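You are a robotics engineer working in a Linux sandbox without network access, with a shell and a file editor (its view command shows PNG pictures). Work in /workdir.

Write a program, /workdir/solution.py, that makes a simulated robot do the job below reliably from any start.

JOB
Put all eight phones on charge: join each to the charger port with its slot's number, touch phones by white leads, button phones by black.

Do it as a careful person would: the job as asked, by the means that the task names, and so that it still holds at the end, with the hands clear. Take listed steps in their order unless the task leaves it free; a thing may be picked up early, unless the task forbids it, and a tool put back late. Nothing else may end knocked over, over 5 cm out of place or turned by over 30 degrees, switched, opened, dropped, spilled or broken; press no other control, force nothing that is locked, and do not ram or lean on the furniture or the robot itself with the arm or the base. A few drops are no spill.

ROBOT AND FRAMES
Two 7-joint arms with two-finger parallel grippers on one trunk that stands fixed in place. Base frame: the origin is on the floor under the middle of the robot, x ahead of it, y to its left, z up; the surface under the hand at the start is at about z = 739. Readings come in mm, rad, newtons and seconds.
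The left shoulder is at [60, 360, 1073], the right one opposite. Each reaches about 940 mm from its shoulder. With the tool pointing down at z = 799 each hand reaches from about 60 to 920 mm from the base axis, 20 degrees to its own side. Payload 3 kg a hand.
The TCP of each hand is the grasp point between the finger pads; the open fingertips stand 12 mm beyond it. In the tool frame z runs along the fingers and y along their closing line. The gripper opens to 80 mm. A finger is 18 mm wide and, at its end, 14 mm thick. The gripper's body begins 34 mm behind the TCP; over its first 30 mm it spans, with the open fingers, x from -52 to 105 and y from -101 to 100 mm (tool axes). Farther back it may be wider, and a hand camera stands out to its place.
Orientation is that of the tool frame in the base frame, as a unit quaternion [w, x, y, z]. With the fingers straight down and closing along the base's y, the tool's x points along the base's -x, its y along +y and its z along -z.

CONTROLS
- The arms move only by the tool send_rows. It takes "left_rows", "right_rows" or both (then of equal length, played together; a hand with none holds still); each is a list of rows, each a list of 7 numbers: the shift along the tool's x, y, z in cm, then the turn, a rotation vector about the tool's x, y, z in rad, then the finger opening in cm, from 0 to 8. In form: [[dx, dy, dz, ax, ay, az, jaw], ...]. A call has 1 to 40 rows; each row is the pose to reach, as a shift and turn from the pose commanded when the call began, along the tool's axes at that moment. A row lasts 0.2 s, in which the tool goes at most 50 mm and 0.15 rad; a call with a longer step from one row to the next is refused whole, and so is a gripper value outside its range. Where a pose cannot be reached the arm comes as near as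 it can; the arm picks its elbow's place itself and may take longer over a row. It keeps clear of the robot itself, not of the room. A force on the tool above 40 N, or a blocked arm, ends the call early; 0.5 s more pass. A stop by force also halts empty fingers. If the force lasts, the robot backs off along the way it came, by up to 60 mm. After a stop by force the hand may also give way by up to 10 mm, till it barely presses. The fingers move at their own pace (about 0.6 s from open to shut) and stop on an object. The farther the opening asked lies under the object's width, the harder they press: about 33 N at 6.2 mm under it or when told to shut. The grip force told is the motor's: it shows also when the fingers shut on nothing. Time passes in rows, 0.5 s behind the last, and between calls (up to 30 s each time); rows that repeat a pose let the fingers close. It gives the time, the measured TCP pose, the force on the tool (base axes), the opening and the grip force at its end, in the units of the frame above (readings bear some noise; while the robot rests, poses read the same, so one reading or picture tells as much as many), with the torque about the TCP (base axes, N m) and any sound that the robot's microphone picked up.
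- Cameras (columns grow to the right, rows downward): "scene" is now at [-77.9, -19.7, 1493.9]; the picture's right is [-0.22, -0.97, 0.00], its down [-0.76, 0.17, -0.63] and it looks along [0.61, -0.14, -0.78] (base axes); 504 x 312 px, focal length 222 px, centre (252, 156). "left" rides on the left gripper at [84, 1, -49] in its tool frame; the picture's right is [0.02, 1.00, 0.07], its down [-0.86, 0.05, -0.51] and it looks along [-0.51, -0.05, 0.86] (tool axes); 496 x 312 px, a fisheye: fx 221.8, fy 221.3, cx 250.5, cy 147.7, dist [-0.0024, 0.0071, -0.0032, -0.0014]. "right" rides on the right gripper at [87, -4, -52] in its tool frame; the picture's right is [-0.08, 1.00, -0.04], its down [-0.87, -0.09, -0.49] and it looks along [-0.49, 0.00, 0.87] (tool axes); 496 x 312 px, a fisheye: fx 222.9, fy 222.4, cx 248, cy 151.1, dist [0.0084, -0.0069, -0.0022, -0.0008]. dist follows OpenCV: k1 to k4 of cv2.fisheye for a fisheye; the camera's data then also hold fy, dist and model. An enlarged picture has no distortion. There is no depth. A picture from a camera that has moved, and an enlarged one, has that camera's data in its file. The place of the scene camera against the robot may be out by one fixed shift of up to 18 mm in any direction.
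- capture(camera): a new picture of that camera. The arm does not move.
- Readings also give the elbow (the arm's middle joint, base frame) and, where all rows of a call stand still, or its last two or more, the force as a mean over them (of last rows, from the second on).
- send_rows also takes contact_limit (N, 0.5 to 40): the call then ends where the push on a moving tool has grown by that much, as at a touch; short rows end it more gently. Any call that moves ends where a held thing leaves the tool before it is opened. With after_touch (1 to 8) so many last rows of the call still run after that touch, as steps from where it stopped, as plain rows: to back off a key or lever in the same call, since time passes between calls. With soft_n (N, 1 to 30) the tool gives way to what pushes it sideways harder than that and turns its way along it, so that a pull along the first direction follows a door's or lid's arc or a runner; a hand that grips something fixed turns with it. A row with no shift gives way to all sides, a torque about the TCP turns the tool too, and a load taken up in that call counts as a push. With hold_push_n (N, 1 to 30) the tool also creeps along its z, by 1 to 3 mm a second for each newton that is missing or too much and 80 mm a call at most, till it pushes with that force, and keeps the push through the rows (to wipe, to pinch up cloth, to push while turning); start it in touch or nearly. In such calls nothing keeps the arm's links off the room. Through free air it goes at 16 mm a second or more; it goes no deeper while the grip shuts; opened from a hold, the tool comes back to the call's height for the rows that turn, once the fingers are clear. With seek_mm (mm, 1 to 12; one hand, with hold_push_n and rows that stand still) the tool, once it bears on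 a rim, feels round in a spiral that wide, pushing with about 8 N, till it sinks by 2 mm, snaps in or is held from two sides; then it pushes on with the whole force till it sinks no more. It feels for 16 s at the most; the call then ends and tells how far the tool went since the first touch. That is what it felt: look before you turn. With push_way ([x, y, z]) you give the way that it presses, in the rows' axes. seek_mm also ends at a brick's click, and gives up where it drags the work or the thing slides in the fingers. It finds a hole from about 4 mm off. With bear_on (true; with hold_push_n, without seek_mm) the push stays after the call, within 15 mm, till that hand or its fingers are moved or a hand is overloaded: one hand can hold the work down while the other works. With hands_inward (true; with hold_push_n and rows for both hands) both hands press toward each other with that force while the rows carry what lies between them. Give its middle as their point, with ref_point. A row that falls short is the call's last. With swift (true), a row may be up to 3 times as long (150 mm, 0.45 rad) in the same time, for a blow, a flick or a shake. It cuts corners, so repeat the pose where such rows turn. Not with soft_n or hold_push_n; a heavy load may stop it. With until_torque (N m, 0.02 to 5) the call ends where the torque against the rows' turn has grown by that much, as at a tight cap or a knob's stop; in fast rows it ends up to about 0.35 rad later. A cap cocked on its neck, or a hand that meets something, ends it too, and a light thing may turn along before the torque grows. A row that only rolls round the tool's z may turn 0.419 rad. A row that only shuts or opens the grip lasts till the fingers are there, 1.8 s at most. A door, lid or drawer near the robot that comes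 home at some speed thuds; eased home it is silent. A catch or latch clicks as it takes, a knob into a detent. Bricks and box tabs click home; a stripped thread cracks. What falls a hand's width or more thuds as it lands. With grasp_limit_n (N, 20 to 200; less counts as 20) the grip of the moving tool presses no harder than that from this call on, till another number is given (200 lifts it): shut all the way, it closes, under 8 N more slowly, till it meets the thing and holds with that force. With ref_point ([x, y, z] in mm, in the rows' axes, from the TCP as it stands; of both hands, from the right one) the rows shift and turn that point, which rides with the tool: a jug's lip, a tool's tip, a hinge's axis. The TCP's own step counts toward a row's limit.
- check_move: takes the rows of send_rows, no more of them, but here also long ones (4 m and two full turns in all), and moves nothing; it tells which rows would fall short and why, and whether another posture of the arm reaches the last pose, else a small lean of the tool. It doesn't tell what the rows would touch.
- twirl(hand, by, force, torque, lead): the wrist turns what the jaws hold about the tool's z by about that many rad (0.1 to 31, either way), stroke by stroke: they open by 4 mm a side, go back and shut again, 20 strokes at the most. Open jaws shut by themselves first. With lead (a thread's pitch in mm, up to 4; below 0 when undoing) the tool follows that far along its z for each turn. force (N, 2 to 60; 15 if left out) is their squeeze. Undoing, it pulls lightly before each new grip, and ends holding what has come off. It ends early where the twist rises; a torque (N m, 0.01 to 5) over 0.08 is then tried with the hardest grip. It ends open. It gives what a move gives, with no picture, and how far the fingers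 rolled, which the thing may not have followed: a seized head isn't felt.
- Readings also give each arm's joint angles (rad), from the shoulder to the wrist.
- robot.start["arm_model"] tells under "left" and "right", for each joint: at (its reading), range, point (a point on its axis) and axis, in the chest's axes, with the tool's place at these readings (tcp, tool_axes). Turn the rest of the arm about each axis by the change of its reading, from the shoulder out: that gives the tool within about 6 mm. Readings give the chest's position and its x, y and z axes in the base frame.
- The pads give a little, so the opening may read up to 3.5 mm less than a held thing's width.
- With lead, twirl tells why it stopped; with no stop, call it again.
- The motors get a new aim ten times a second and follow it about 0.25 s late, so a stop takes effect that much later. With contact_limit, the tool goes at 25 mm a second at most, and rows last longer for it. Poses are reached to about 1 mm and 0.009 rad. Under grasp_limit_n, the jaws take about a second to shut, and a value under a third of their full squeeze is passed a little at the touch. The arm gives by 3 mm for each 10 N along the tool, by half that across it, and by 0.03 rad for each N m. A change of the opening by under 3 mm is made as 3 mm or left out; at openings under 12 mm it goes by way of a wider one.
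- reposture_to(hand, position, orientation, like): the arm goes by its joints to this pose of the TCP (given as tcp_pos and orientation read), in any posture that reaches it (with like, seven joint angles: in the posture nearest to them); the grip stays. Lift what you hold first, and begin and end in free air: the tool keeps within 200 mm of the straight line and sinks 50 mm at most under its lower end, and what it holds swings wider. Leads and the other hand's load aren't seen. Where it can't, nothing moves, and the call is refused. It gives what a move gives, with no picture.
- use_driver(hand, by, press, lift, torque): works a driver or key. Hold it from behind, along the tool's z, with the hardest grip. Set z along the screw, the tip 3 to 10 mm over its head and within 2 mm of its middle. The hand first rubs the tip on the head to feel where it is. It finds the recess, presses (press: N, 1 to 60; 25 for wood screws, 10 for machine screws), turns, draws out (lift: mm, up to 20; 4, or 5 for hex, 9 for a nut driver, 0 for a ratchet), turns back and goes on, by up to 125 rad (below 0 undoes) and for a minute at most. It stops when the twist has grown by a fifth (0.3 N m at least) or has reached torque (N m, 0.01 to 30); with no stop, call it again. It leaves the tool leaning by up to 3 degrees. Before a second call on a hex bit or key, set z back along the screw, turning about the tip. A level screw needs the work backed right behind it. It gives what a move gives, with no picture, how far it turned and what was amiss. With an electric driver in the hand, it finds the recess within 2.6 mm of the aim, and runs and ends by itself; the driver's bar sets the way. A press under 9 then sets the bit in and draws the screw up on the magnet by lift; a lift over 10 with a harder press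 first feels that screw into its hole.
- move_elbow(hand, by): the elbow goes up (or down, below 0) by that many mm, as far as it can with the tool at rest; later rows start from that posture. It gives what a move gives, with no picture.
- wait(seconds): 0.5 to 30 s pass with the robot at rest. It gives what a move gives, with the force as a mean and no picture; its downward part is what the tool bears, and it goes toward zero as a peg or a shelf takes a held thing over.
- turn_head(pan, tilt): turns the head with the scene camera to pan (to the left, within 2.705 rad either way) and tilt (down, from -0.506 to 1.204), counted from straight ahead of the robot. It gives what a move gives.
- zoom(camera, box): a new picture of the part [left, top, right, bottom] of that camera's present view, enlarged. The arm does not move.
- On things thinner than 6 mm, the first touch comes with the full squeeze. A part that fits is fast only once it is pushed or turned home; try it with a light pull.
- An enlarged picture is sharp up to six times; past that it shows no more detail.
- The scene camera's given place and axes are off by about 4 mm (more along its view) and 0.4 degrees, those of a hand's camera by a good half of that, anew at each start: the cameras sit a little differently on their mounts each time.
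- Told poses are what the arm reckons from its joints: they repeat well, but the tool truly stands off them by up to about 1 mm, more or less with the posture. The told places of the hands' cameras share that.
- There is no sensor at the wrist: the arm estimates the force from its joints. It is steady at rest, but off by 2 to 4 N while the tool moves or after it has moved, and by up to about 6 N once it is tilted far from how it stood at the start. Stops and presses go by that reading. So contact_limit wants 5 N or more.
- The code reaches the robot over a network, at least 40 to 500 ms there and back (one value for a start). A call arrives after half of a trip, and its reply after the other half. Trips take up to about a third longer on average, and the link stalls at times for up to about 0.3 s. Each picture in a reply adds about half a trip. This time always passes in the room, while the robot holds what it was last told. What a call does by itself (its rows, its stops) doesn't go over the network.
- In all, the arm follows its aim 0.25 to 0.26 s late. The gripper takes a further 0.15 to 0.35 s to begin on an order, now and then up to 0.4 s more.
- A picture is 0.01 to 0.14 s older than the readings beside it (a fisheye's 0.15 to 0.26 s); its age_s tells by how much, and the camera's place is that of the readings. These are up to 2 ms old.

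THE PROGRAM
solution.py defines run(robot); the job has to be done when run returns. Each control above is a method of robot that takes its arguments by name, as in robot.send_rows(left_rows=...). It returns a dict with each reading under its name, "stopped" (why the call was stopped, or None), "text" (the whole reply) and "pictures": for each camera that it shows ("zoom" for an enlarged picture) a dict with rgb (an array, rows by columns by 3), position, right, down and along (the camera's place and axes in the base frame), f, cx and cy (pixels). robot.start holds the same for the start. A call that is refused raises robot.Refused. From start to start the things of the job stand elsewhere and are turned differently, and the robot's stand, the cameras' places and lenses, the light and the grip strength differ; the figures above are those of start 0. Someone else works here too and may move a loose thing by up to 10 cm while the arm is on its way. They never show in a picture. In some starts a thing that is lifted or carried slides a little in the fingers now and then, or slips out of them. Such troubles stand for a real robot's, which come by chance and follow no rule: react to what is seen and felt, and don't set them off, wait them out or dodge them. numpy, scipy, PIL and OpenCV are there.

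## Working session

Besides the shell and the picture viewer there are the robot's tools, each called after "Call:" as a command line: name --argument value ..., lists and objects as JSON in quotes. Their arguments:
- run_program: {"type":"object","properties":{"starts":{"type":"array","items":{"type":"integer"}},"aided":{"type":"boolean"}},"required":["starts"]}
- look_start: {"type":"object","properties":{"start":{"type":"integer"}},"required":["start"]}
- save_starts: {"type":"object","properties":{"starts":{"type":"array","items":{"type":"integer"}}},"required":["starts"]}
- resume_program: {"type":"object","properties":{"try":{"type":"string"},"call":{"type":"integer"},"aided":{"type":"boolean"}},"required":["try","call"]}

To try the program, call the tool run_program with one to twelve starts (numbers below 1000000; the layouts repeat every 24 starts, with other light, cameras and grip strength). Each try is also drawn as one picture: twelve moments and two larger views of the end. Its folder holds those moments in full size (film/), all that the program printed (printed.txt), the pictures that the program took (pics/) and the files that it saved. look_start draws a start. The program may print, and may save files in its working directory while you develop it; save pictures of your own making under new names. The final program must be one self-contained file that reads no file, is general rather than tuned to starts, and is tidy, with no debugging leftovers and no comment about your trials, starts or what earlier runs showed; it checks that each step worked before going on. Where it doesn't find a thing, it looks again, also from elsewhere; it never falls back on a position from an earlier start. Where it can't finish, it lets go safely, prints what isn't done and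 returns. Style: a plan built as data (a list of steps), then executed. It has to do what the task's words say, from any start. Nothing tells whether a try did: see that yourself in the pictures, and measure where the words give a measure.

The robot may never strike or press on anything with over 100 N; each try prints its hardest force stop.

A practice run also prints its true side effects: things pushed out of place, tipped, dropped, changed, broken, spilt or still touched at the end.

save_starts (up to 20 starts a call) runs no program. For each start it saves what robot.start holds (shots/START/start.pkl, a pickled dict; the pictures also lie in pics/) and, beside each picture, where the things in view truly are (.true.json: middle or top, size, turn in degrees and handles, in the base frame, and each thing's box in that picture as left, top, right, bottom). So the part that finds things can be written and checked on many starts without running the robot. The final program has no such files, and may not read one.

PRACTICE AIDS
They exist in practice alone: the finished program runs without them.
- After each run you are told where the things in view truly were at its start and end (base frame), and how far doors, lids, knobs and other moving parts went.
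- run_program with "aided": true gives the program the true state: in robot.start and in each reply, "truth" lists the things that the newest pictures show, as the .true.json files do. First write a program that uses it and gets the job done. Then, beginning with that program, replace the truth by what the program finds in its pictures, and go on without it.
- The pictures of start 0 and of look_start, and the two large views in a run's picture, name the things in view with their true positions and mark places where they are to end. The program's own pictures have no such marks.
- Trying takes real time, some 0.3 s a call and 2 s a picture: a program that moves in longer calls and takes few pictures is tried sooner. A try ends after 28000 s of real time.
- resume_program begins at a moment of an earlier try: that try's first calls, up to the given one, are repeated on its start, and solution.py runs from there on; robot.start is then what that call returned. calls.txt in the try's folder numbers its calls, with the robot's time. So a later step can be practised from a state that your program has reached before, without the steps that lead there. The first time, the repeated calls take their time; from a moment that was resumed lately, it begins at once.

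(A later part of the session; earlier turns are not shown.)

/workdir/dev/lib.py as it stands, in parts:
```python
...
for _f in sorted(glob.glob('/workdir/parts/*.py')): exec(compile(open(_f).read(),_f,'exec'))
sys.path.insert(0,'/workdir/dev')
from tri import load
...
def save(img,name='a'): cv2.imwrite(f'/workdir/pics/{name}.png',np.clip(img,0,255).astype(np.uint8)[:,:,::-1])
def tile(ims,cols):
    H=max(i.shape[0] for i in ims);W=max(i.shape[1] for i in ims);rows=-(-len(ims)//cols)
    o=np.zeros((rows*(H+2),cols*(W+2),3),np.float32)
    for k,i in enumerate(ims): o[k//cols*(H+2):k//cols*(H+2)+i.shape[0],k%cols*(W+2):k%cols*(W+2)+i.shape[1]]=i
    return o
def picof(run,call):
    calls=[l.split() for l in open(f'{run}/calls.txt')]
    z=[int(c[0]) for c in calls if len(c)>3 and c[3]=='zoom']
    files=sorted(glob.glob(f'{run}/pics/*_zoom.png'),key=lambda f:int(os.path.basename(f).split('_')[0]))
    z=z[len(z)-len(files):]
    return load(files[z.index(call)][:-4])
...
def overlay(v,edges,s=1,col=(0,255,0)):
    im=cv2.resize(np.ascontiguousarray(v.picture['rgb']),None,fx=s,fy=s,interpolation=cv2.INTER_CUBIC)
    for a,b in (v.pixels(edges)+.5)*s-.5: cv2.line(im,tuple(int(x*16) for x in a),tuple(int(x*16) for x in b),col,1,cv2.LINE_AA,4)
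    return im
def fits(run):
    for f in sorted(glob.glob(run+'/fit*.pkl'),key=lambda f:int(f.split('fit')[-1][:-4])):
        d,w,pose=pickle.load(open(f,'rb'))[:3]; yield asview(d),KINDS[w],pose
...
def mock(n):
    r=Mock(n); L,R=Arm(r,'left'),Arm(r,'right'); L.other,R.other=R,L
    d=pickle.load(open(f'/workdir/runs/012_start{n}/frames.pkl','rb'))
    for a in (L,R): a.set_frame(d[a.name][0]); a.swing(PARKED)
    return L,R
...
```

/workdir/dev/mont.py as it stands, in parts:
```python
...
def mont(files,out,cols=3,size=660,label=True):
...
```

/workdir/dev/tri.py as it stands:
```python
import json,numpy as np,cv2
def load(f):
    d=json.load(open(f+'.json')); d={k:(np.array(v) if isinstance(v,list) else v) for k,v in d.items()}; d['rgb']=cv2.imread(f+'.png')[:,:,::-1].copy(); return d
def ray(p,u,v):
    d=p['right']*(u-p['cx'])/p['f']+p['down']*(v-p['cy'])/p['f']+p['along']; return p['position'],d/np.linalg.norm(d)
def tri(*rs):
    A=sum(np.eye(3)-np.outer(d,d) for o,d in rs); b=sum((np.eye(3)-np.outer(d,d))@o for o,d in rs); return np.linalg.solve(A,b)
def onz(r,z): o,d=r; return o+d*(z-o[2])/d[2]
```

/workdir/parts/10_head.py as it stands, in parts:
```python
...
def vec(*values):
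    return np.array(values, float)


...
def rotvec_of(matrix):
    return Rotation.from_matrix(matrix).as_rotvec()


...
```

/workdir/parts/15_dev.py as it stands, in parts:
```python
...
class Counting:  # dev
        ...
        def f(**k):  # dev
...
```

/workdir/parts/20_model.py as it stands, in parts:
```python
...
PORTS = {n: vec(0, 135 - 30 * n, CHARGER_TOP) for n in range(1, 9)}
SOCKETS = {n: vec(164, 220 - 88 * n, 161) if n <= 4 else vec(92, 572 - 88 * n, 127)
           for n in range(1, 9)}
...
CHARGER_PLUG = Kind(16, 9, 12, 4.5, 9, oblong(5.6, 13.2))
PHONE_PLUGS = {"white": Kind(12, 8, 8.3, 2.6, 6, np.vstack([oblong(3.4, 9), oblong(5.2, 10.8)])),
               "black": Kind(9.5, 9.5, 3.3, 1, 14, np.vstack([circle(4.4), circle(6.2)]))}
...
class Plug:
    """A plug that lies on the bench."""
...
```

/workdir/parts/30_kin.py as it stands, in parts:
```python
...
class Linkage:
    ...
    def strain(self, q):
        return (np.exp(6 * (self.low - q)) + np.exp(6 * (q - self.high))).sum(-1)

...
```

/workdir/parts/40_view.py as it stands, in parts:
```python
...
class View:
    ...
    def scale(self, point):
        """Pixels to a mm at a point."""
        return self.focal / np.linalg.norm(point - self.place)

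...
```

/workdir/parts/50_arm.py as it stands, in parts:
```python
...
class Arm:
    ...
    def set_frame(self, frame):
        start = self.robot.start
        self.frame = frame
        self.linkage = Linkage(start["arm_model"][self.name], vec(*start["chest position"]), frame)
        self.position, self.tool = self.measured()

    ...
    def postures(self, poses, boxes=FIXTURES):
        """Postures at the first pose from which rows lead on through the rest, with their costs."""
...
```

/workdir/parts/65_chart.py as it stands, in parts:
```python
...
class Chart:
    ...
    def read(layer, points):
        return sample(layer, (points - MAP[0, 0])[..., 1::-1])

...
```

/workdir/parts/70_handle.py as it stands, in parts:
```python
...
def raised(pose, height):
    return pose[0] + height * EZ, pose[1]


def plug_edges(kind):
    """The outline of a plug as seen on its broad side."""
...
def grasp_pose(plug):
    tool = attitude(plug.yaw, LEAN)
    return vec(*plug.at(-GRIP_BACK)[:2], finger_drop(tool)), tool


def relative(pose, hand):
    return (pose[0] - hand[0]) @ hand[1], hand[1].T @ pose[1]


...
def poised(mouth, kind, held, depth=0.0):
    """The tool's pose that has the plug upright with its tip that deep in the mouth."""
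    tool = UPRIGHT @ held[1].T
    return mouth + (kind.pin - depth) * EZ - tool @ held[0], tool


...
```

View /workdir/runs/016_start3/film.png

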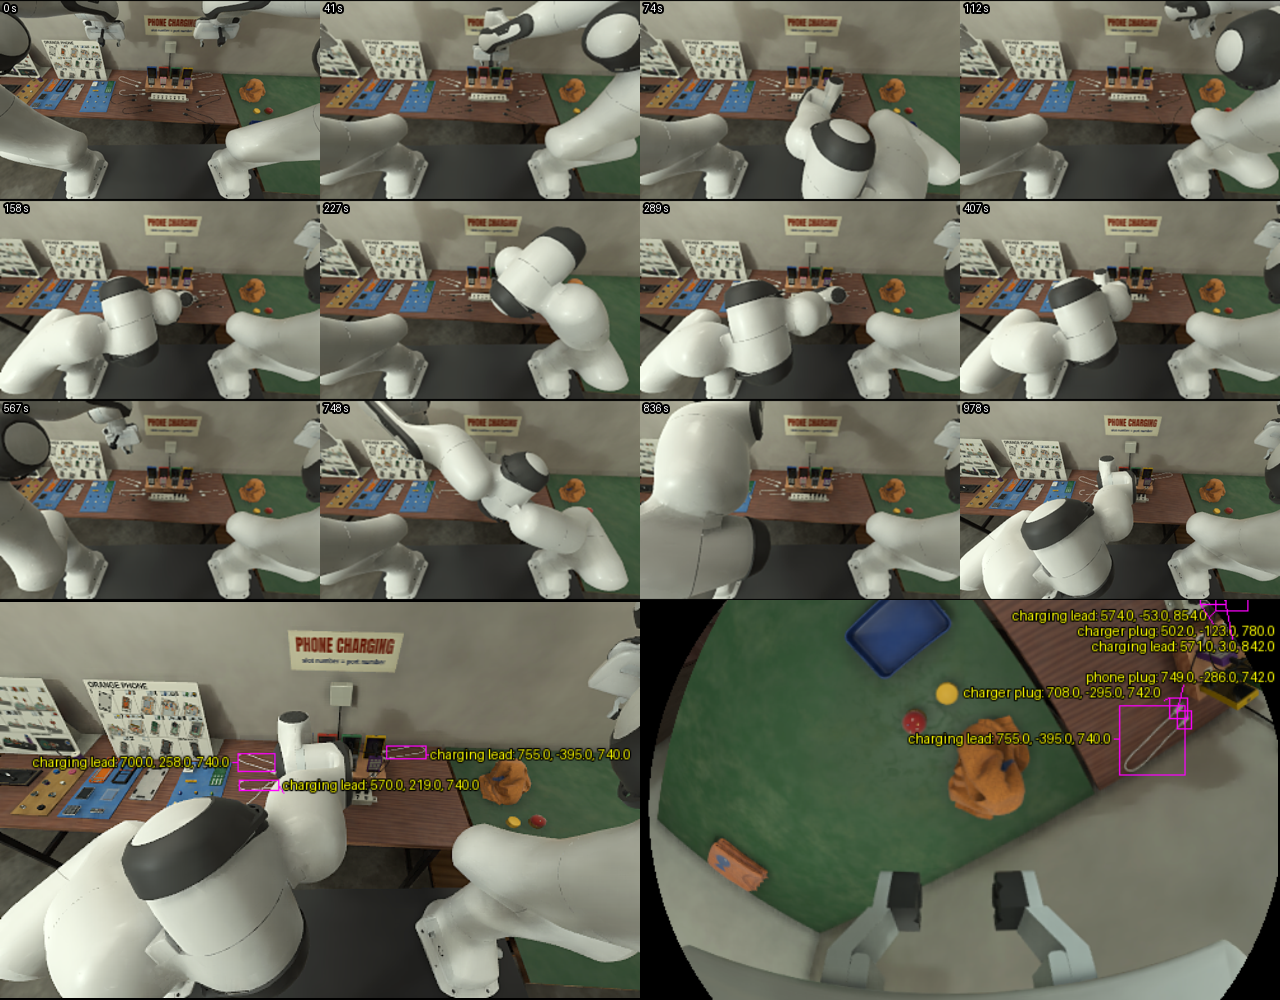

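```bash
cd /workdir && cat dev/mont.py; python dev/mont.py 3 620 runs/016_start3/chart0{067,106,138,198,235,257,293,372,409,443,467,489}.png; for s in 9 1; do grep -v "check_move\|  push\|calibr\|fit \|touch\|closed" runs/016_start$s/log.txt | cut -c1-190 | tail -n +4 | uniq -c -f 2; done
```

```text
import sys,cv2,numpy as np
def mont(files,out,cols=3,size=660,label=True):
    ims=[]
    for f in files:
        im=cv2.imread(f) if isinstance(f,str) else f
        s=size/max(im.shape[:2]); im=cv2.resize(im,None,fx=s,fy=s,interpolation=cv2.INTER_CUBIC if s>1 else cv2.INTER_AREA)
        if label and isinstance(f,str): cv2.putText(im,f.split('/')[-1][:-4],(4,16),0,.55,(0,255,255),1)
        ims.append(im)
    H=max(i.shape[0] for i in ims);W=max(i.shape[1] for i in ims)
    rows=(len(ims)+cols-1)//cols
    o=np.zeros((rows*H,cols*W,3),np.uint8)
    for k,i in enumerate(ims): o[k//cols*H:k//cols*H+i.shape[0],k%cols*W:k%cols*W+i.shape[1]]=i
    cv2.imwrite(out,o)
if __name__=='__main__':
    mont(sys.argv[3:],'/workdir/pics/a.png',int(sys.argv[1]),int(sys.argv[2]))
      1 [45 67s] plugs 7 [(9.5, [-44.0, -210.0], 0.97), (16, [-77.0, -187.0], 0.97), (16, [-119.0, -69.0], 0.96), (9.5, [-78.0, -85.0], 0.95), (9.5, [199.0, -182.0], 0.83)]
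      1 [45 67s] options {'left': [], 'right': [6.1, 6.9, 9.2]}
      1 [45 67s] move_lead right black 16 [-119.06  -69.21    4.5 ] 78.00 hold 0 0 1 to [ -75. -120.   12.]
      1 [68 113s] plugs 7 [(16, [-79.0, -187.0], 0.98), (9.5, [-62.0, -394.0], 0.97), (9.5, [-44.0, -209.0], 0.97), (16, [-70.0, -100.0], 0.96), (9.5, [198.0, -182.0], 0.83)]
      1 [68 113s] takeable? 16 [-70.29 -99.78   4.5 ] 56.00 0.96 litter 0
      1 [68 113s] options {'left': [3.3, 3.8, 4.0], 'right': [6.6, 9.4]}
      1 [85 149s] mouth left 82 [-0.35  0.13 -0.07] 0.74 [ 1.9   0.97 -0.89  2.02  0.03  0.27  1.41]
      1 [93 162s] SEATED 16 (0, 0) 7.96 20.90
      1 [98 169s] STEP plug_phone 7 -1
      1 [106 178s] plugs 7 [(16, [-78.0, -188.0], 0.97), (9.5, [-54.0, -384.0], 0.97), (9.5, [-44.0, -210.0], 0.9), (9.5, [198.0, -182.0], 0.83)]
      1 [106 178s] taken [0.8, 0.97, 0.25]
      1 [106 178s] takeable? 9.50 [ 197.67 -181.98    4.75] 88.00 0.83 litter 0
      1 [106 178s] options {'left': [], 'right': []}
      1 [106 178s] SETBACK no hand has room to take the lead [array([-0.76, -0.45,  0.01,  2.25,  0.  ,  1.34, -0.  ]), array([-0.23, -0.04,  0.39,  1.95, -0.16,  1.25, -1.45])]
      1 [41 50s] plugs 7 [(16, [-104.0, -113.0], 0.97), (9.5, [-22.0, -236.0], 0.96), (9.5, [-61.0, -112.0], 0.96), (16, [-62.0, -244.0], 0.91)]
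      1 [41 50s] options {'left': [], 'right': [8.2, 9.5, 10.0]}
      1 [41 50s] move_lead right black 16 [-103.63 -112.98    4.5 ] 92.00 hold 0 0 0 to [ -75. -160.   12.]
      1 [64 92s] plugs 7 [(16, [-62.0, -245.0], 0.97), (9.5, [-61.0, -412.0], 0.97), (9.5, [-22.0, -236.0], 0.96), (16, [-65.0, -137.0], 0.96)]
      1 [64 92s] takeable? 16 [ -64.87 -137.4     4.5 ] 48.00 0.96 litter 0
      1 [64 92s] options {'left': [], 'right': [13.2, 15.7]}
      1 [66 99s] REFUSED reposture_to it found no way there; nothing moved
      1 [66 99s]   from right [ 1.   -0.26 -1.25  2.11 -0.07  1.52  0.15] to [ 0.72 -1.12 -1.97  2.94 -0.91  0.36  1.96] [ -76.92 -150.78  114.61]
      1 [66 99s] edge_over 22.56 [82.96 26.21] [ 0.11  0.52  0.47  0.    1.82 -0.   -1.24]
      1 [79 121s] mouth right 76 [ 0.01 -0.74  0.03] 0.61 [ 1.94  1.13 -1.17  2.94  2.7   0.86 -1.55]
      1 [103 156s] SEATED 16 (3, 0) 10.25 13.00
      1 [108 161s] STEP plug_phone 7 -1
      1 [115 166s] plugs 7 [(9.5, [-22.0, -236.0], 0.97), (9.5, [-56.0, -388.0], 0.95), (16, [-61.0, -245.0], 0.89)]
      1 [115 166s] taken [0.69, 0.56]
      1 [115 166s] takeable? 9.50 [ -56.25 -387.93    4.75] -96.00 0.95 litter 0
      1 [115 166s] options {'left': [], 'right': [3.4, 3.6, 4.7]}
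      1 [129 188s] mouth right 126 [-0.17 -0.02  0.27] 0.59 [ 1.79  0.71 -1.48  2.61  2.17  0.45 -1.55]
      1 [140 203s] SEATED 9.50 (1.5, 0) 14.29 15.40
      1 [145 209s] STEP plug_charger 8 -1 -1
      1 [151 212s] plugs 8 [(16, [-61.0, -244.0], 0.97), (9.5, [-22.0, -236.0], 0.96)]
      1 [151 212s] options {'left': [], 'right': [4.8, 5.6, 6.0]}
      1 [151 212s] move_lead right black 16 [ -60.81 -244.42    4.5 ] 112.00 hold 0 0 0 to [ -75. -120.   12.]
      1 [173 251s] plugs 8 [(9.5, [-66.0, -395.0], 0.97), (16, [-68.0, -101.0], 0.96)]
      1 [173 251s] takeable? 16 [ -68.29 -100.78    4.5 ] 56.00 0.96 litter 0
      1 [173 251s] options {'left': [], 'right': [13.1, 16.3]}
      1 [176 260s] REFUSED reposture_to it found no way there; nothing moved
      1 [176 260s]   from right [ 0.73 -0.67 -1.06  2.41  0.06  1.36  0.07] to [ 0.77 -1.16 -1.97  2.95 -0.95  0.44  1.95] [ -78.36 -115.71  114.61]
      1 [176 260s] edge_over 7.16 [98.93 10.49] [ 0.11  0.64  0.52 -0.    1.91  0.   -1.29]
      1 [179 269s] REFUSED reposture_to it found no way there; nothing moved
      1 [179 269s]   from right [-2.77  1.36  1.9   2.7   0.19  1.55  1.11] to [-2.4   1.22  1.16  2.94 -1.04  0.49  2.01] [ -78.36 -115.71  114.61]
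      1 [179 269s] edge_over 13.98 [114.54  13.98] [ 0.1  -0.4   0.31  0.02  1.16 -0.23 -0.78]
      1 [188 285s] STOPPED send_rows stopped in row 21 (right hand): the arm was blocked (arm near the robot's body); the commanded pose is now the measured one
      1 [188 285s] SETBACK the hand was stopped with the plug [array([-0.76, -0.45,  0.01,  2.25,  0.01,  1.35, -0.  ]), array([-2.59,  0.19,  2.2 ,  2.96, -1.1 ,  0.16,  1.41])]
```

View /workdir/pics/a.png

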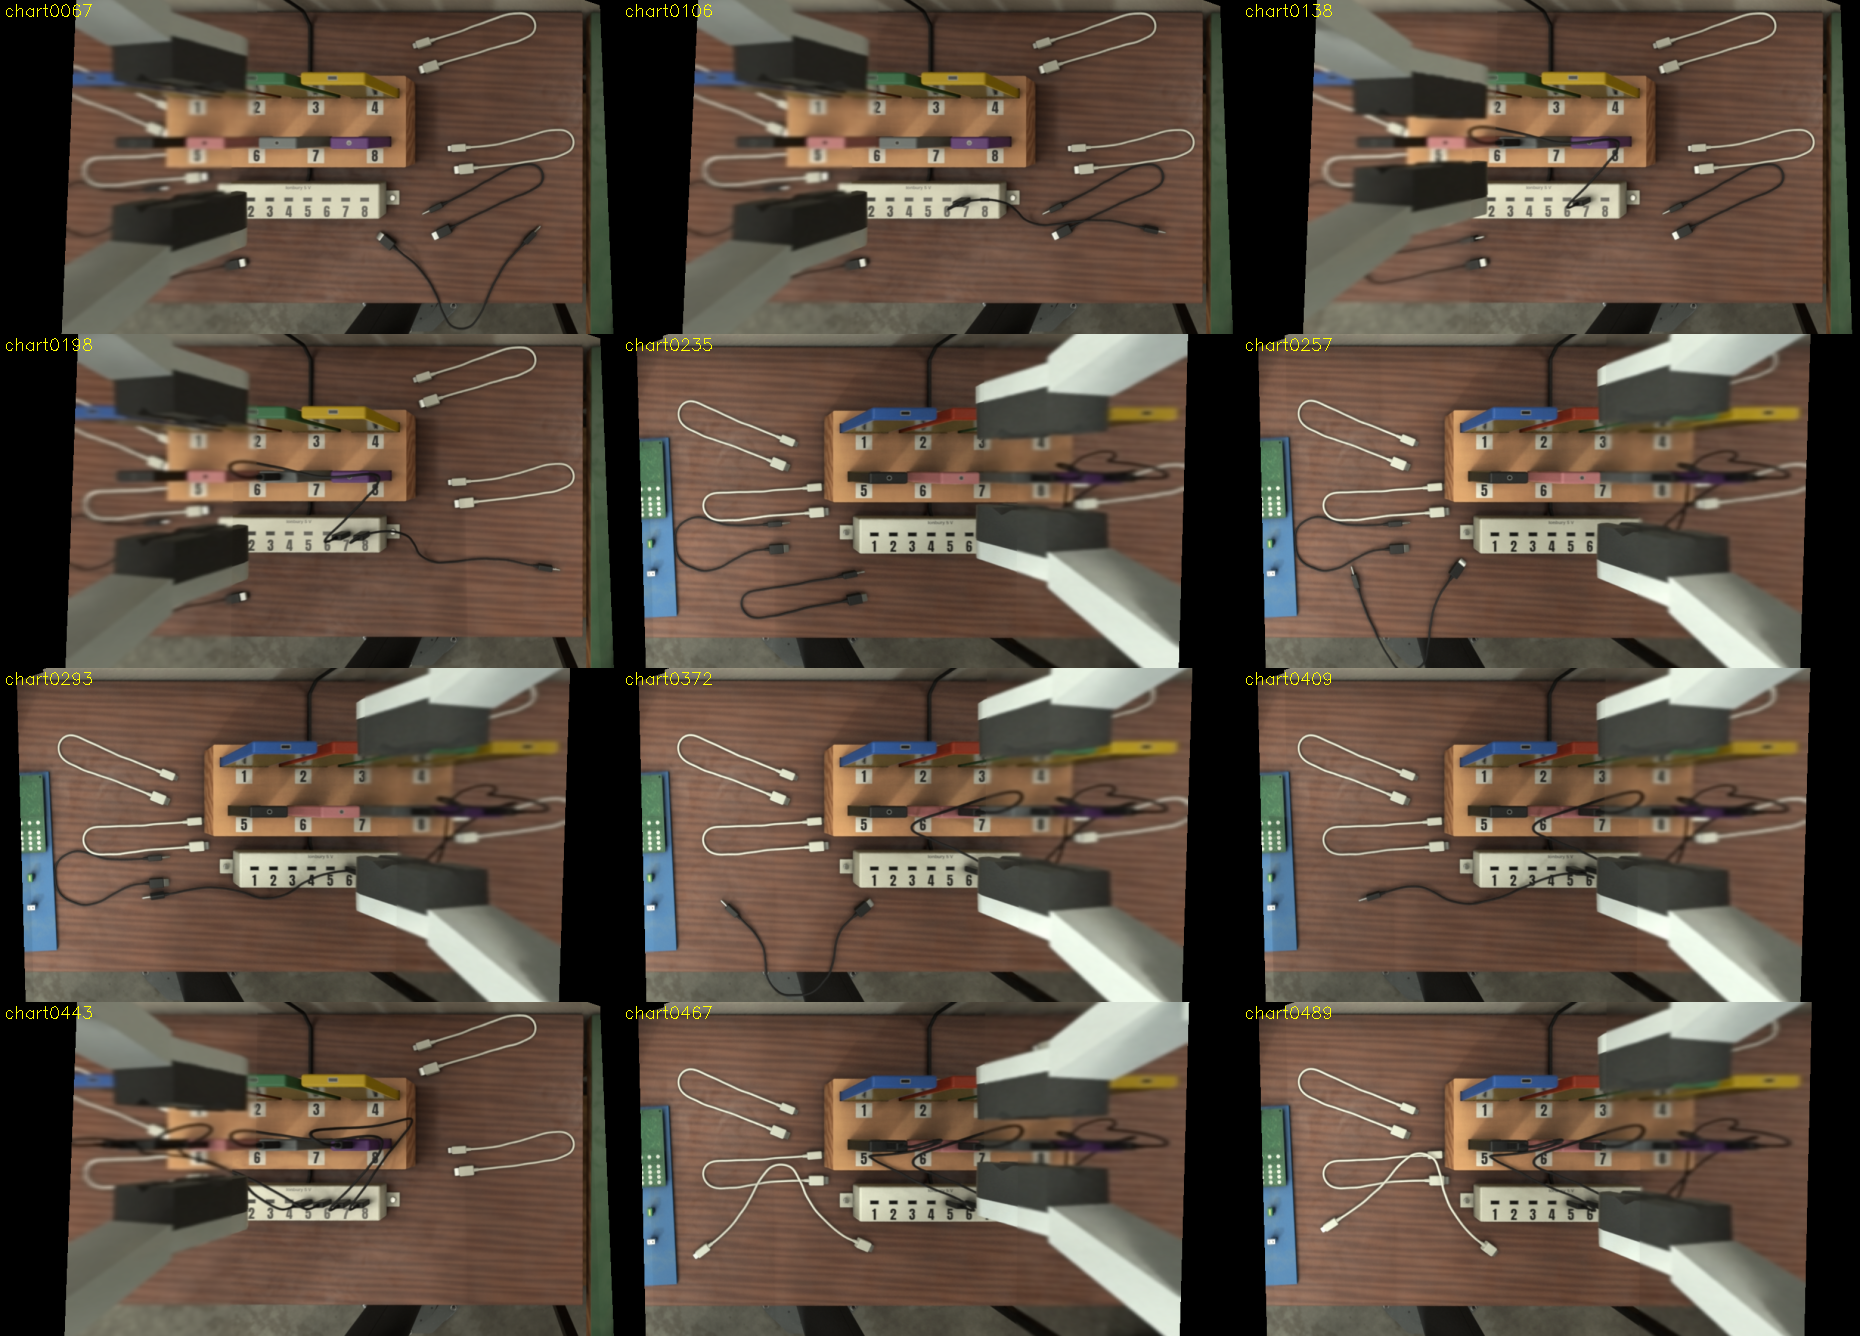

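```bash
cd /workdir && cat > dev/show.py <<'EOF'
"""show.py run cols size calls..."""
import sys,glob,os,cv2
sys.path.insert(0,'/workdir/dev')
from mont import mont
def fileof(run,call):
    run='/workdir/runs/'+run
    z=[int(c[0]) for c in (l.split() for l in open(f'{run}/calls.txt')) if len(c)>3 and c[3]=='zoom']
    files=sorted(glob.glob(f'{run}/pics/*_zoom.png'),key=lambda f:int(os.path.basename(f).split('_')[0]))
    z=z[len(z)-len(files):]
    k=min(range(len(z)),key=lambda i:abs(z[i]-call)); return files[k],z[k]
if __name__=='__main__':
    run=sys.argv[1]; ims=[]; size=int(sys.argv[3])
    for a in sys.argv[4:]:
        if '_' in a: run=a; continue
        if a[0]=='c': f,c=f'/workdir/runs/{run}/chart{int(a[1:]):04d}.png',a
        elif a=='end': f,c=sorted(glob.glob(f'/workdir/runs/{run}/film/*'))[-1],a
        else: f,c=fileof(run,int(a))
        im=cv2.imread(f); s=size/max(im.shape[:2]); im=cv2.resize(im,None,fx=s,fy=s,interpolation=cv2.INTER_AREA if s<1 else cv2.INTER_CUBIC)
        cv2.putText(im,f'{run[9:]}:{c}',(4,16),0,.55,(0,255,255),1); ims.append(im)
    mont(ims,'/workdir/pics/a.png',int(sys.argv[2]),size)
EOF
ls runs/016_start3/pics/*.png | wc -l; grep -c zoom runs/016_start3/calls.txt; python dev/show.py 016_start3 5 330 81 83 84 97 116 118 119 131 384 386 387 400 420 422 423 435 55 455 478 500
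```

```text
182
179
```

View /workdir/pics/a.png

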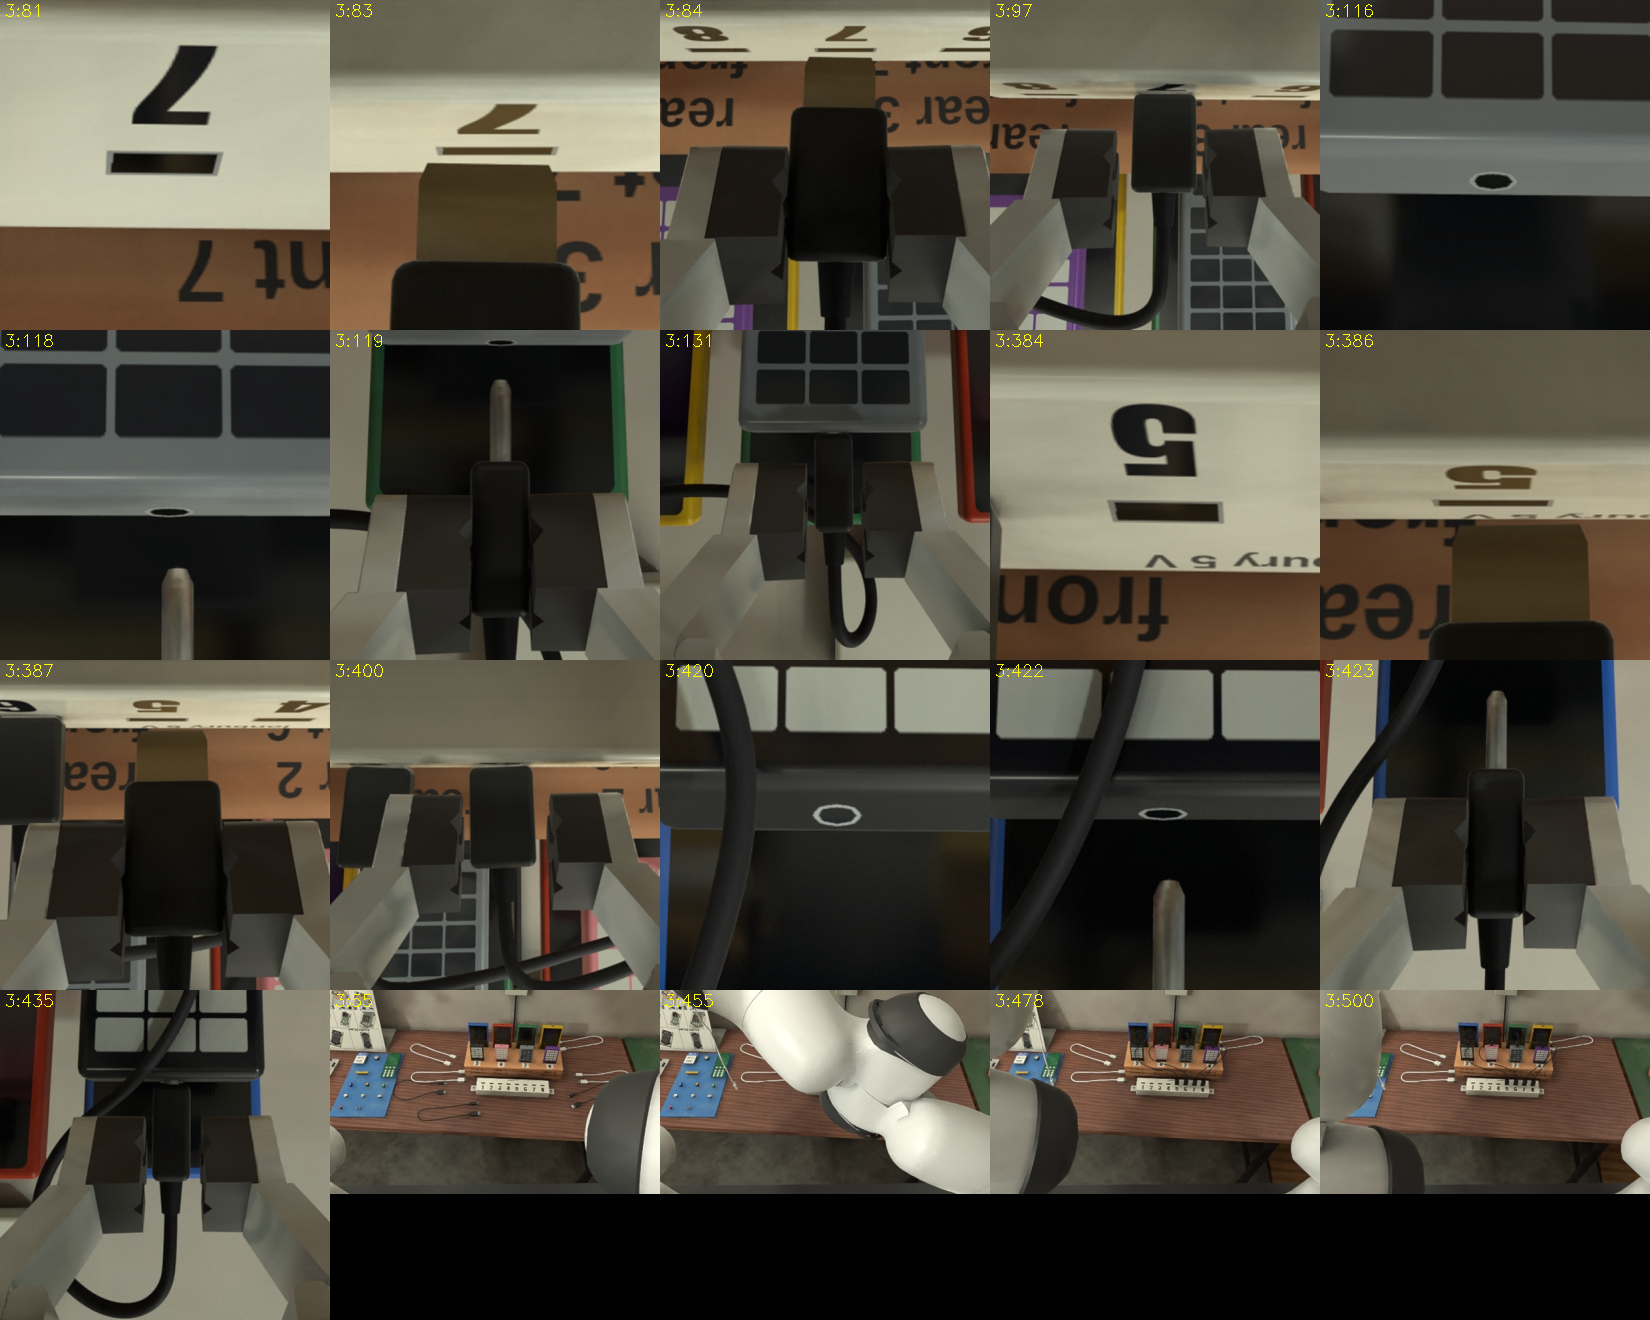

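```bash
cd /workdir && cat > /tmp/t.py <<'EOF'
exec(open('/workdir/dev/lib.py').read())
for n in range(1,13):
    d=pickle.load(open(f'/workdir/runs/012_start{n}/frames.pkl','rb')); f=d['left'][0]; st=pickle.load(open(f'/workdir/shots/{n}/start.pkl','rb'))
    print(n,f[0].round(),np.degrees(rotvec_of(f[1])[2]).round(1),(f[0]@f[1]).round(), end=' | ' if n%2 else '\n')
L,R=mock(3); print(np.array(R.robot.start['arm_model']['right']['range']).T)
def endpose(mouth,kind):
    plug=Plug(kind,'black',vec(0,0,kind.thick/2),0.,1)
    return poised(mouth,kind,relative((plug.place,np.eye(3)),grasp_pose(plug)))
for name,mouth,kind in (('p8',PORTS[8],CHARGER_PLUG),('p6',PORTS[6],CHARGER_PLUG),('s8',SOCKETS[8],PHONE_PLUGS['black'])):
  print(name)
  for x in (390,410,430,450,480):
    row=''
    for y in (-170,-210,-250,-290,-330):
        for a in (L,R): a.set_frame((vec(x,y,742),np.eye(3)))
        e=endpose(mouth,kind)
        for a in (L,R):
            o=a.postures([raised(e,8),raised(e,-kind.pin-5)])
            if o:
                q=min((q for _,q in o),key=a.linkage.strain); row+=f' {a.name[0]}{a.linkage.strain(q):.2f}/{q[3]:.2f}'
            else: row+=f' {a.name[0]}    -    '
        row+=' |'
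    print(x,row)
EOF
python /tmp/t.py
```

```text
1 [ 451. -284.  747.] 3.4 [ 434. -310.  747.] | 2 [462.   3. 743.] 7.1 [459. -54. 743.]
3 [505. -77. 739.] -3.9 [509. -42. 739.] | 4 [ 531. -160.  749.] -4.5 [ 542. -118.  749.]
5 [ 427. -154.  740.] -5.9 [ 440. -109.  740.] | 6 [470. -76. 749.] -2.6 [473. -55. 749.]
7 [ 444. -111.  735.] -5.9 [453. -65. 735.] | 8 [463. -42. 746.] 0.7 [463. -48. 746.]
9 [482. -79. 745.] 5.4 [ 472. -124.  745.] | 10 [481. -53. 737.] 1.4 [479. -64. 737.]
11 [532. -70. 739.] 6.3 [ 521. -128.  739.] | 12 [ 495. -131.  733.] -6.2 [507. -77. 733.]
[[-2.86 -1.73 -2.86  0.1  -2.86 -0.58 -3.65]
 [ 2.86  1.73  2.86  3.04  2.86  3.12  2.08]]
p8
390  l    -     r    -     | l    -     r    -     | l    -     r    -     | l    -     r    -     | l    -     r    -     |
410  l    -     r    -     | l    -     r    -     | l    -     r    -     | l    -     r    -     | l    -     r    -     |
430  l    -     r    -     | l    -     r    -     | l    -     r    -     | l    -     r    -     | l    -     r    -     |
450  l    -     r    -     | l    -     r    -     | l    -     r    -     | l    -     r    -     | l    -     r    -     |
480  l    -     r    -     | l    -     r    -     | l    -     r    -     | l    -     r    -     | l    -     r    -     |
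p6
390  l    -     r    -     | l    -     r    -     | l    -     r    -     | l    -     r    -     | l    -     r    -     |
410  l    -     r    -     | l    -     r    -     | l    -     r    -     | l    -     r    -     | l    -     r    -     |
430  l    -     r    -     | l    -     r    -     | l    -     r    -     | l    -     r    -     | l    -     r    -     |
450  l    -     r    -     | l    -     r    -     | l    -     r    -     | l    -     r    -     | l    -     r    -     |
480  l    -     r    -     | l    -     r    -     | l    -     r    -     | l    -     r    -     | l    -     r    -     |
s8
390  l    -     r    -     | l    -     r    -     | l    -     r    -     | l    -     r    -     | l    -     r    -     |
410  l    -     r    -     | l    -     r    -     | l    -     r    -     | l    -     r    -     | l    -     r    -     |
430  l    -     r    -     | l    -     r    -     | l    -     r    -     | l    -     r    -     | l    -     r    -     |
450  l    -     r    -     | l    -     r    -     | l    -     r    -     | l    -     r    -     | l    -     r    -     |
480  l    -     r    -     | l    -     r    -     | l    -     r    -     | l    -     r    -     | l    -     r    -     |
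```

```bash
cd /workdir && sed -i 's/-kind.pin-5/-kind.pin/; s/^for n in range(1,13)/for n in ()/' /tmp/t.py && python /tmp/t.py; python - <<'EOF'
import json,glob
for n in (0,13):
    for f in glob.glob(f'/workdir/shots/{n}/pics/*.true.json'):
        d=json.load(open(f)); d=d if isinstance(d,list) else d.get('things',d)
        print(n,[(t['name'],t.get('middle')) for t in d if 'lead' not in t['name'] and 'plug' not in t['name']][:3])
EOF
```

```text
[[-2.86 -1.73 -2.86  0.1  -2.86 -0.58 -3.65]
 [ 2.86  1.73  2.86  3.04  2.86  3.12  2.08]]
p8
390  l0.05/1.70 r1.02/2.89 | l0.06/1.51 r1.44/2.95 | l0.08/1.27 r    -     | l0.13/0.93 r1.49/2.96 | l    -     r1.09/2.93 |
410  l0.05/1.67 r0.84/2.85 | l0.06/1.47 r1.11/2.87 | l0.08/1.23 r1.24/2.91 | l0.14/0.85 r1.13/2.89 | l    -     r0.86/2.88 |
430  l0.06/1.63 r0.67/2.80 | l0.06/1.44 r0.85/2.84 | l0.08/1.17 r0.94/2.86 | l0.16/0.74 r0.87/2.84 | l    -     r0.66/2.82 |
450  l0.04/1.60 r0.53/2.75 | l0.05/1.39 r0.65/2.78 | l0.08/1.12 r0.71/2.80 | l    -     r0.66/2.80 | l    -     r0.54/2.79 |
480  l0.04/1.53 r0.38/2.67 | l0.06/1.31 r0.45/2.69 | l0.09/1.01 r0.48/2.72 | l    -     r0.44/2.71 | l    -     r0.37/2.67 |
p6
390  l0.04/1.95 r0.54/2.79 | l0.04/1.79 r0.84/2.86 | l0.05/1.61 r1.24/2.92 | l0.06/1.40 r1.59/2.95 | l0.09/1.12 r    -     |
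410  l0.04/1.92 r0.46/2.75 | l0.04/1.76 r0.69/2.82 | l0.05/1.58 r0.97/2.86 | l0.07/1.36 r1.20/2.90 | l0.10/1.07 r1.22/2.91 |
430  l0.05/1.89 r0.39/2.71 | l0.05/1.73 r0.57/2.77 | l0.05/1.54 r0.76/2.82 | l0.06/1.32 r0.91/2.85 | l0.10/1.01 r0.92/2.85 |
450  l0.04/1.86 r0.33/2.66 | l0.04/1.69 r0.47/2.73 | l0.05/1.50 r0.60/2.77 | l0.07/1.27 r0.70/2.78 | l0.11/0.92 r0.70/2.80 |
480  l0.03/1.80 r0.25/2.58 | l0.04/1.63 r0.34/2.65 | l0.05/1.43 r0.42/2.68 | l0.07/1.18 r0.48/2.71 | l0.15/0.77 r0.47/2.72 |
s8
390  l0.02/1.46 r0.27/2.71 | l0.03/1.21 r0.29/2.70 | l0.07/0.82 r0.29/2.70 | l    -     r0.27/2.67 | l    -     r0.21/2.65 |
410  l0.03/1.40 r0.20/2.63 | l0.04/1.15 r0.22/2.64 | l0.10/0.67 r0.21/2.65 | l    -     r0.20/2.68 | l    -     r0.16/2.59 |
430  l0.03/1.34 r0.16/2.63 | l0.04/1.06 r0.16/2.61 | l    -     r0.16/2.60 | l    -     r0.16/2.63 | l    -     r0.13/2.59 |
450  l0.02/1.29 r0.12/2.50 | l0.05/0.96 r0.12/2.56 | l    -     r0.12/2.54 | l    -     r0.11/2.55 | l    -     r0.10/2.55 |
480  l0.03/1.17 r0.07/2.46 | l0.07/0.77 r0.08/2.46 | l    -     r0.09/2.52 | l    -     r0.07/2.45 | l    -     r0.06/2.42 |
0 []
0 []
0 []
13 []
13 []
13 []
```

```bash
cd /workdir && grep "  push\|SEATED" runs/016_start1/log.txt | cut -c1-120 | grep -v "\-2.50 off" ; grep "  push\|SEATED" runs/016_start3/log.txt | cut -c1-120 | sed -n 1,36p| grep -v "\-2.50 off"; grep "fit 79\|fit 129" runs/016_start1/log.txt
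```

```text
[83 127s]   push [-0.66 -0.07] 6.00 off [-0.49 -0.15 -3.75] [ 0.59 -0.23  4.4 ] False
[84 128s]   push [-0.66 -0.07] 8.50 off [-0.69 -0.14 -3.85] [ 0.98  1.45 15.  ] False
[85 129s]   push [-0.66 -0.07] 11.00 off [-0.69 -0.14 -3.95] [-2.    1.91 21.2 ] False
[86 130s]   push [-0.66 -0.07] 13.50 off [-0.79 -0.14 -4.05] [-0.23  3.12 31.  ] False
[89 136s]   push [ 0.84 -0.07] 6.00 off [-0.81 -0.52 -3.65] [-3.42  1.49  7.9 ] False
[90 137s]   push [ 0.84 -0.07] 8.50 off [-0.91 -0.51 -3.65] [-3.06  2.67 15.4 ] False
[91 138s]   push [ 0.84 -0.07] 11.00 off [-1.01 -0.51 -3.75] [-2.31  3.53 21.6 ] False
[92 139s]   push [ 0.84 -0.07] 13.50 off [-0.43 -0.84 -8.35] [ 3.47  1.21 15.  ] False
[93 140s]   push [ 0.84 -0.07] 16.00 off [-0.42 -0.74 -8.55] [ 2.66  2.86 25.1 ] False
[94 141s]   push [ 0.84 -0.07] 18.50 off [-0.42 -0.74 -8.65] [ 3.08  3.24 32.2 ] False
[97 148s]   push [-2.16 -0.07] 6.00 off [-0.16  0.51 -1.35] [ 1.06  2.95 15.4 ] False
[100 152s]   push [ 2.34 -0.07] 6.00 off [-0.92 -0.69 -3.95] [-3.57  0.59  7.2 ] False
[101 153s]   push [ 2.34 -0.07] 8.50 off [-1.12 -0.78 -5.25] [-3.77  0.71 10.  ] False
[102 154s]   push [ 2.34 -0.07] 11.00 off [-1.22 -0.68 -6.35] [-3.34  1.18 14.4 ] False
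[103 156s]   push [ 2.34 -0.07] 13.50 off [ -0.82  -0.7  -10.25] [-2.16  0.82 11.1 ] True
[103 156s] SEATED 16 (3, 0) 10.25 13.00
[132 193s]   push [0.81 0.28] 6.00 off [-1.39  0.12 -0.79] [-0.64  1.14 13.8 ] False
[135 198s]   push [2.31 0.28] 6.00 off [-1.3  -0.06 -5.19] [-0.74 -0.76  1.1 ] False
[136 199s]   push [2.31 0.28] 8.50 off [-1.22 -0.47 -6.79] [-0.86 -1.05  2.5 ] False
[137 200s]   push [2.31 0.28] 11.00 off [-1.01 -0.28 -9.49] [-1.03 -0.54  4.  ] False
[138 201s]   push [2.31 0.28] 13.50 off [-1.02 -0.48 -9.99] [-0.81 -0.16  7.2 ] False
[139 202s]   push [2.31 0.28] 16.00 off [ -1.11  -0.27 -11.59] [ 0.54 -1.13 11.8 ] False
[140 203s]   push [2.31 0.28] 18.50 off [ -0.72  -0.5  -14.29] [ 0.26 -0.72 12.5 ] True
[140 203s] SEATED 9.50 (1.5, 0) 14.29 15.40
[88 148s]   push [ 0.28 -0.33] 6.00 off [-0.73  0.25 -2.7 ] [-2.43  1.84  6.3 ] False
[89 149s]   push [ 0.28 -0.33] 8.50 off [-0.84  0.44 -3.8 ] [-2.64  1.92 10.  ] False
[90 150s]   push [ 0.28 -0.33] 11.00 off [-0.74  0.35 -4.7 ] [-2.73  3.22 11.9 ] False
[91 151s]   push [ 0.28 -0.33] 13.50 off [-0.84  0.44 -6.5 ] [-2.44  3.44 13.4 ] False
[92 153s]   push [ 0.28 -0.33] 16.00 off [-0.63  0.26 -8.  ] [-3.51  4.37 17.6 ] False
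[93 154s]   push [ 0.28 -0.33] 18.50 off [-0.52  0.16 -8.9 ] [-3.24  4.79 20.8 ] True
[93 154s] SEATED 16 (0, 0) 8.90 22.30
[122 198s]   push [ 0.29 -0.01] 6.00 off [ 0.55 -0.41 -5.17] [-0.29 -1.52  5.2 ] False
[123 200s]   push [ 0.29 -0.01] 8.50 off [ 0.45 -0.42 -7.37] [-0.83 -2.46  4.2 ] False
[124 201s]   push [ 0.29 -0.01] 11.00 off [ 0.47 -0.62 -8.37] [-0.71 -2.76  6.5 ] False
[125 202s]   push [ 0.29 -0.01] 13.50 off [ 0.86 -0.49 -9.87] [-0.23 -2.42 11.9 ] False
[126 203s]   push [ 0.29 -0.01] 16.00 off [  0.25  -0.33 -10.67] [ 0.58 -2.57 14.1 ] False
[127 204s]   push [ 0.29 -0.01] 18.50 off [  0.56  -0.51 -14.27] [-0.17 -1.82 14.5 ] True
[127 204s] SEATED 9.50 (0, 0) 14.27 15.20
[180 299s]   push [-0.02  0.37] 6.00 off [-0.48 -0.37 -3.57] [-0.53  0.46  4.3 ] False
[181 300s]   push [-0.02  0.37] 8.50 off [-0.26 -0.66 -4.57] [-0.32  1.78  7.7 ] False
[182 301s]   push [-0.02  0.37] 11.00 off [-0.15 -0.75 -5.07] [-1.05  2.13 11.4 ] False
[183 302s]   push [-0.02  0.37] 13.50 off [ 0.14 -0.63 -5.97] [-1.56  3.7  15.5 ] False
[184 303s]   push [-0.02  0.37] 16.00 off [ 0.24 -0.62 -8.47] [-1.31  3.02 15.1 ] False
[185 305s]   push [-0.02  0.37] 18.50 off [ 0.45 -0.81 -9.47] [-1.98  4.07 19.5 ] True
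[185 305s] SEATED 16 (0, 0) 9.47 21.20
[214 349s]   push [-0.12 -0.05] 6.00 off [-0.16  0.17 -0.69] [-3.61  1.45 18.2 ] False
[217 354s]   push [ 1.38 -0.05] 6.00 off [ 0.75  0.14 -5.19] [-0.92  1.74  4.1 ] False
[218 356s]   push [ 1.38 -0.05] 8.50 off [ 0.86 -0.05 -7.39] [-0.68  1.16  5.7 ] False
[219 357s]   push [ 1.38 -0.05] 11.00 off [ 0.46 -0.08 -8.79] [-0.06  0.8   7.8 ] False
[220 358s]   push [ 1.38 -0.05] 13.50 off [ 0.86 -0.05 -9.89] [ 0.2   1.42 12.5 ] False
[79 121s] fit 79 16 0.50 [ 1.78 -0.18  3.82] [-0.   -8.62  0.44]
[79 121s] fit 79 16 0.38 [ 1.4   0.05 -0.  ] [-0.   -0.    0.86]
[129 188s] fit 129 9.50 0.52 [-0.54  0.03 -0.59] [-0.   -5.41  1.15]
[129 188s] fit 129 9.50 0.47 [-0.71  0.1  -0.  ] [-0.   -0.    1.15]
```

```bash
cd /workdir && cat > /tmp/t.py <<'EOF'
exec(open('/workdir/dev/lib.py').read())
ims=[]
for run,calls in (('016_start1',(70,79,120,129)),('016_start9',(76,85)),('016_start3',(211,272))):
    for v,k,pose in fits('runs/'+run):
        if v.picture['call'] in calls:
            ims.append(cv2.resize(overlay(v,pose[0]+plug_edges(k)@pose[1].T),(400,400),interpolation=cv2.INTER_AREA)); print(v.picture['call'],v.size,v.scale(pose[0]))
save(tile(ims,4))
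EOF
python /tmp/t.py; grep -A3 "fit 70" runs/016_start1/log.txt
```

```text
70 [496. 496.] 6.374933327769223
79 [496. 496.] 8.053607424275016
120 [496. 496.] 6.382914650377682
129 [496. 496.] 7.934610315748558
76 [496. 496.] 6.070425134960181
85 [496. 496.] 7.646669172942334
211 [496. 496.] 8.806247111188796
272 [496. 496.] 8.738210231011246
[70 105s] fit 70 16 0.52 [-1.22 -1.63 -0.  ] [0.   0.   6.42]
[72 109s] touch -0.07 [-1.5  -1.72 -2.3 ]
[74 112s] closed 16 15.10 39.2
[79 121s] fit 79 16 0.50 [ 1.78 -0.18  3.82] [-0.   -8.62  0.44]
```

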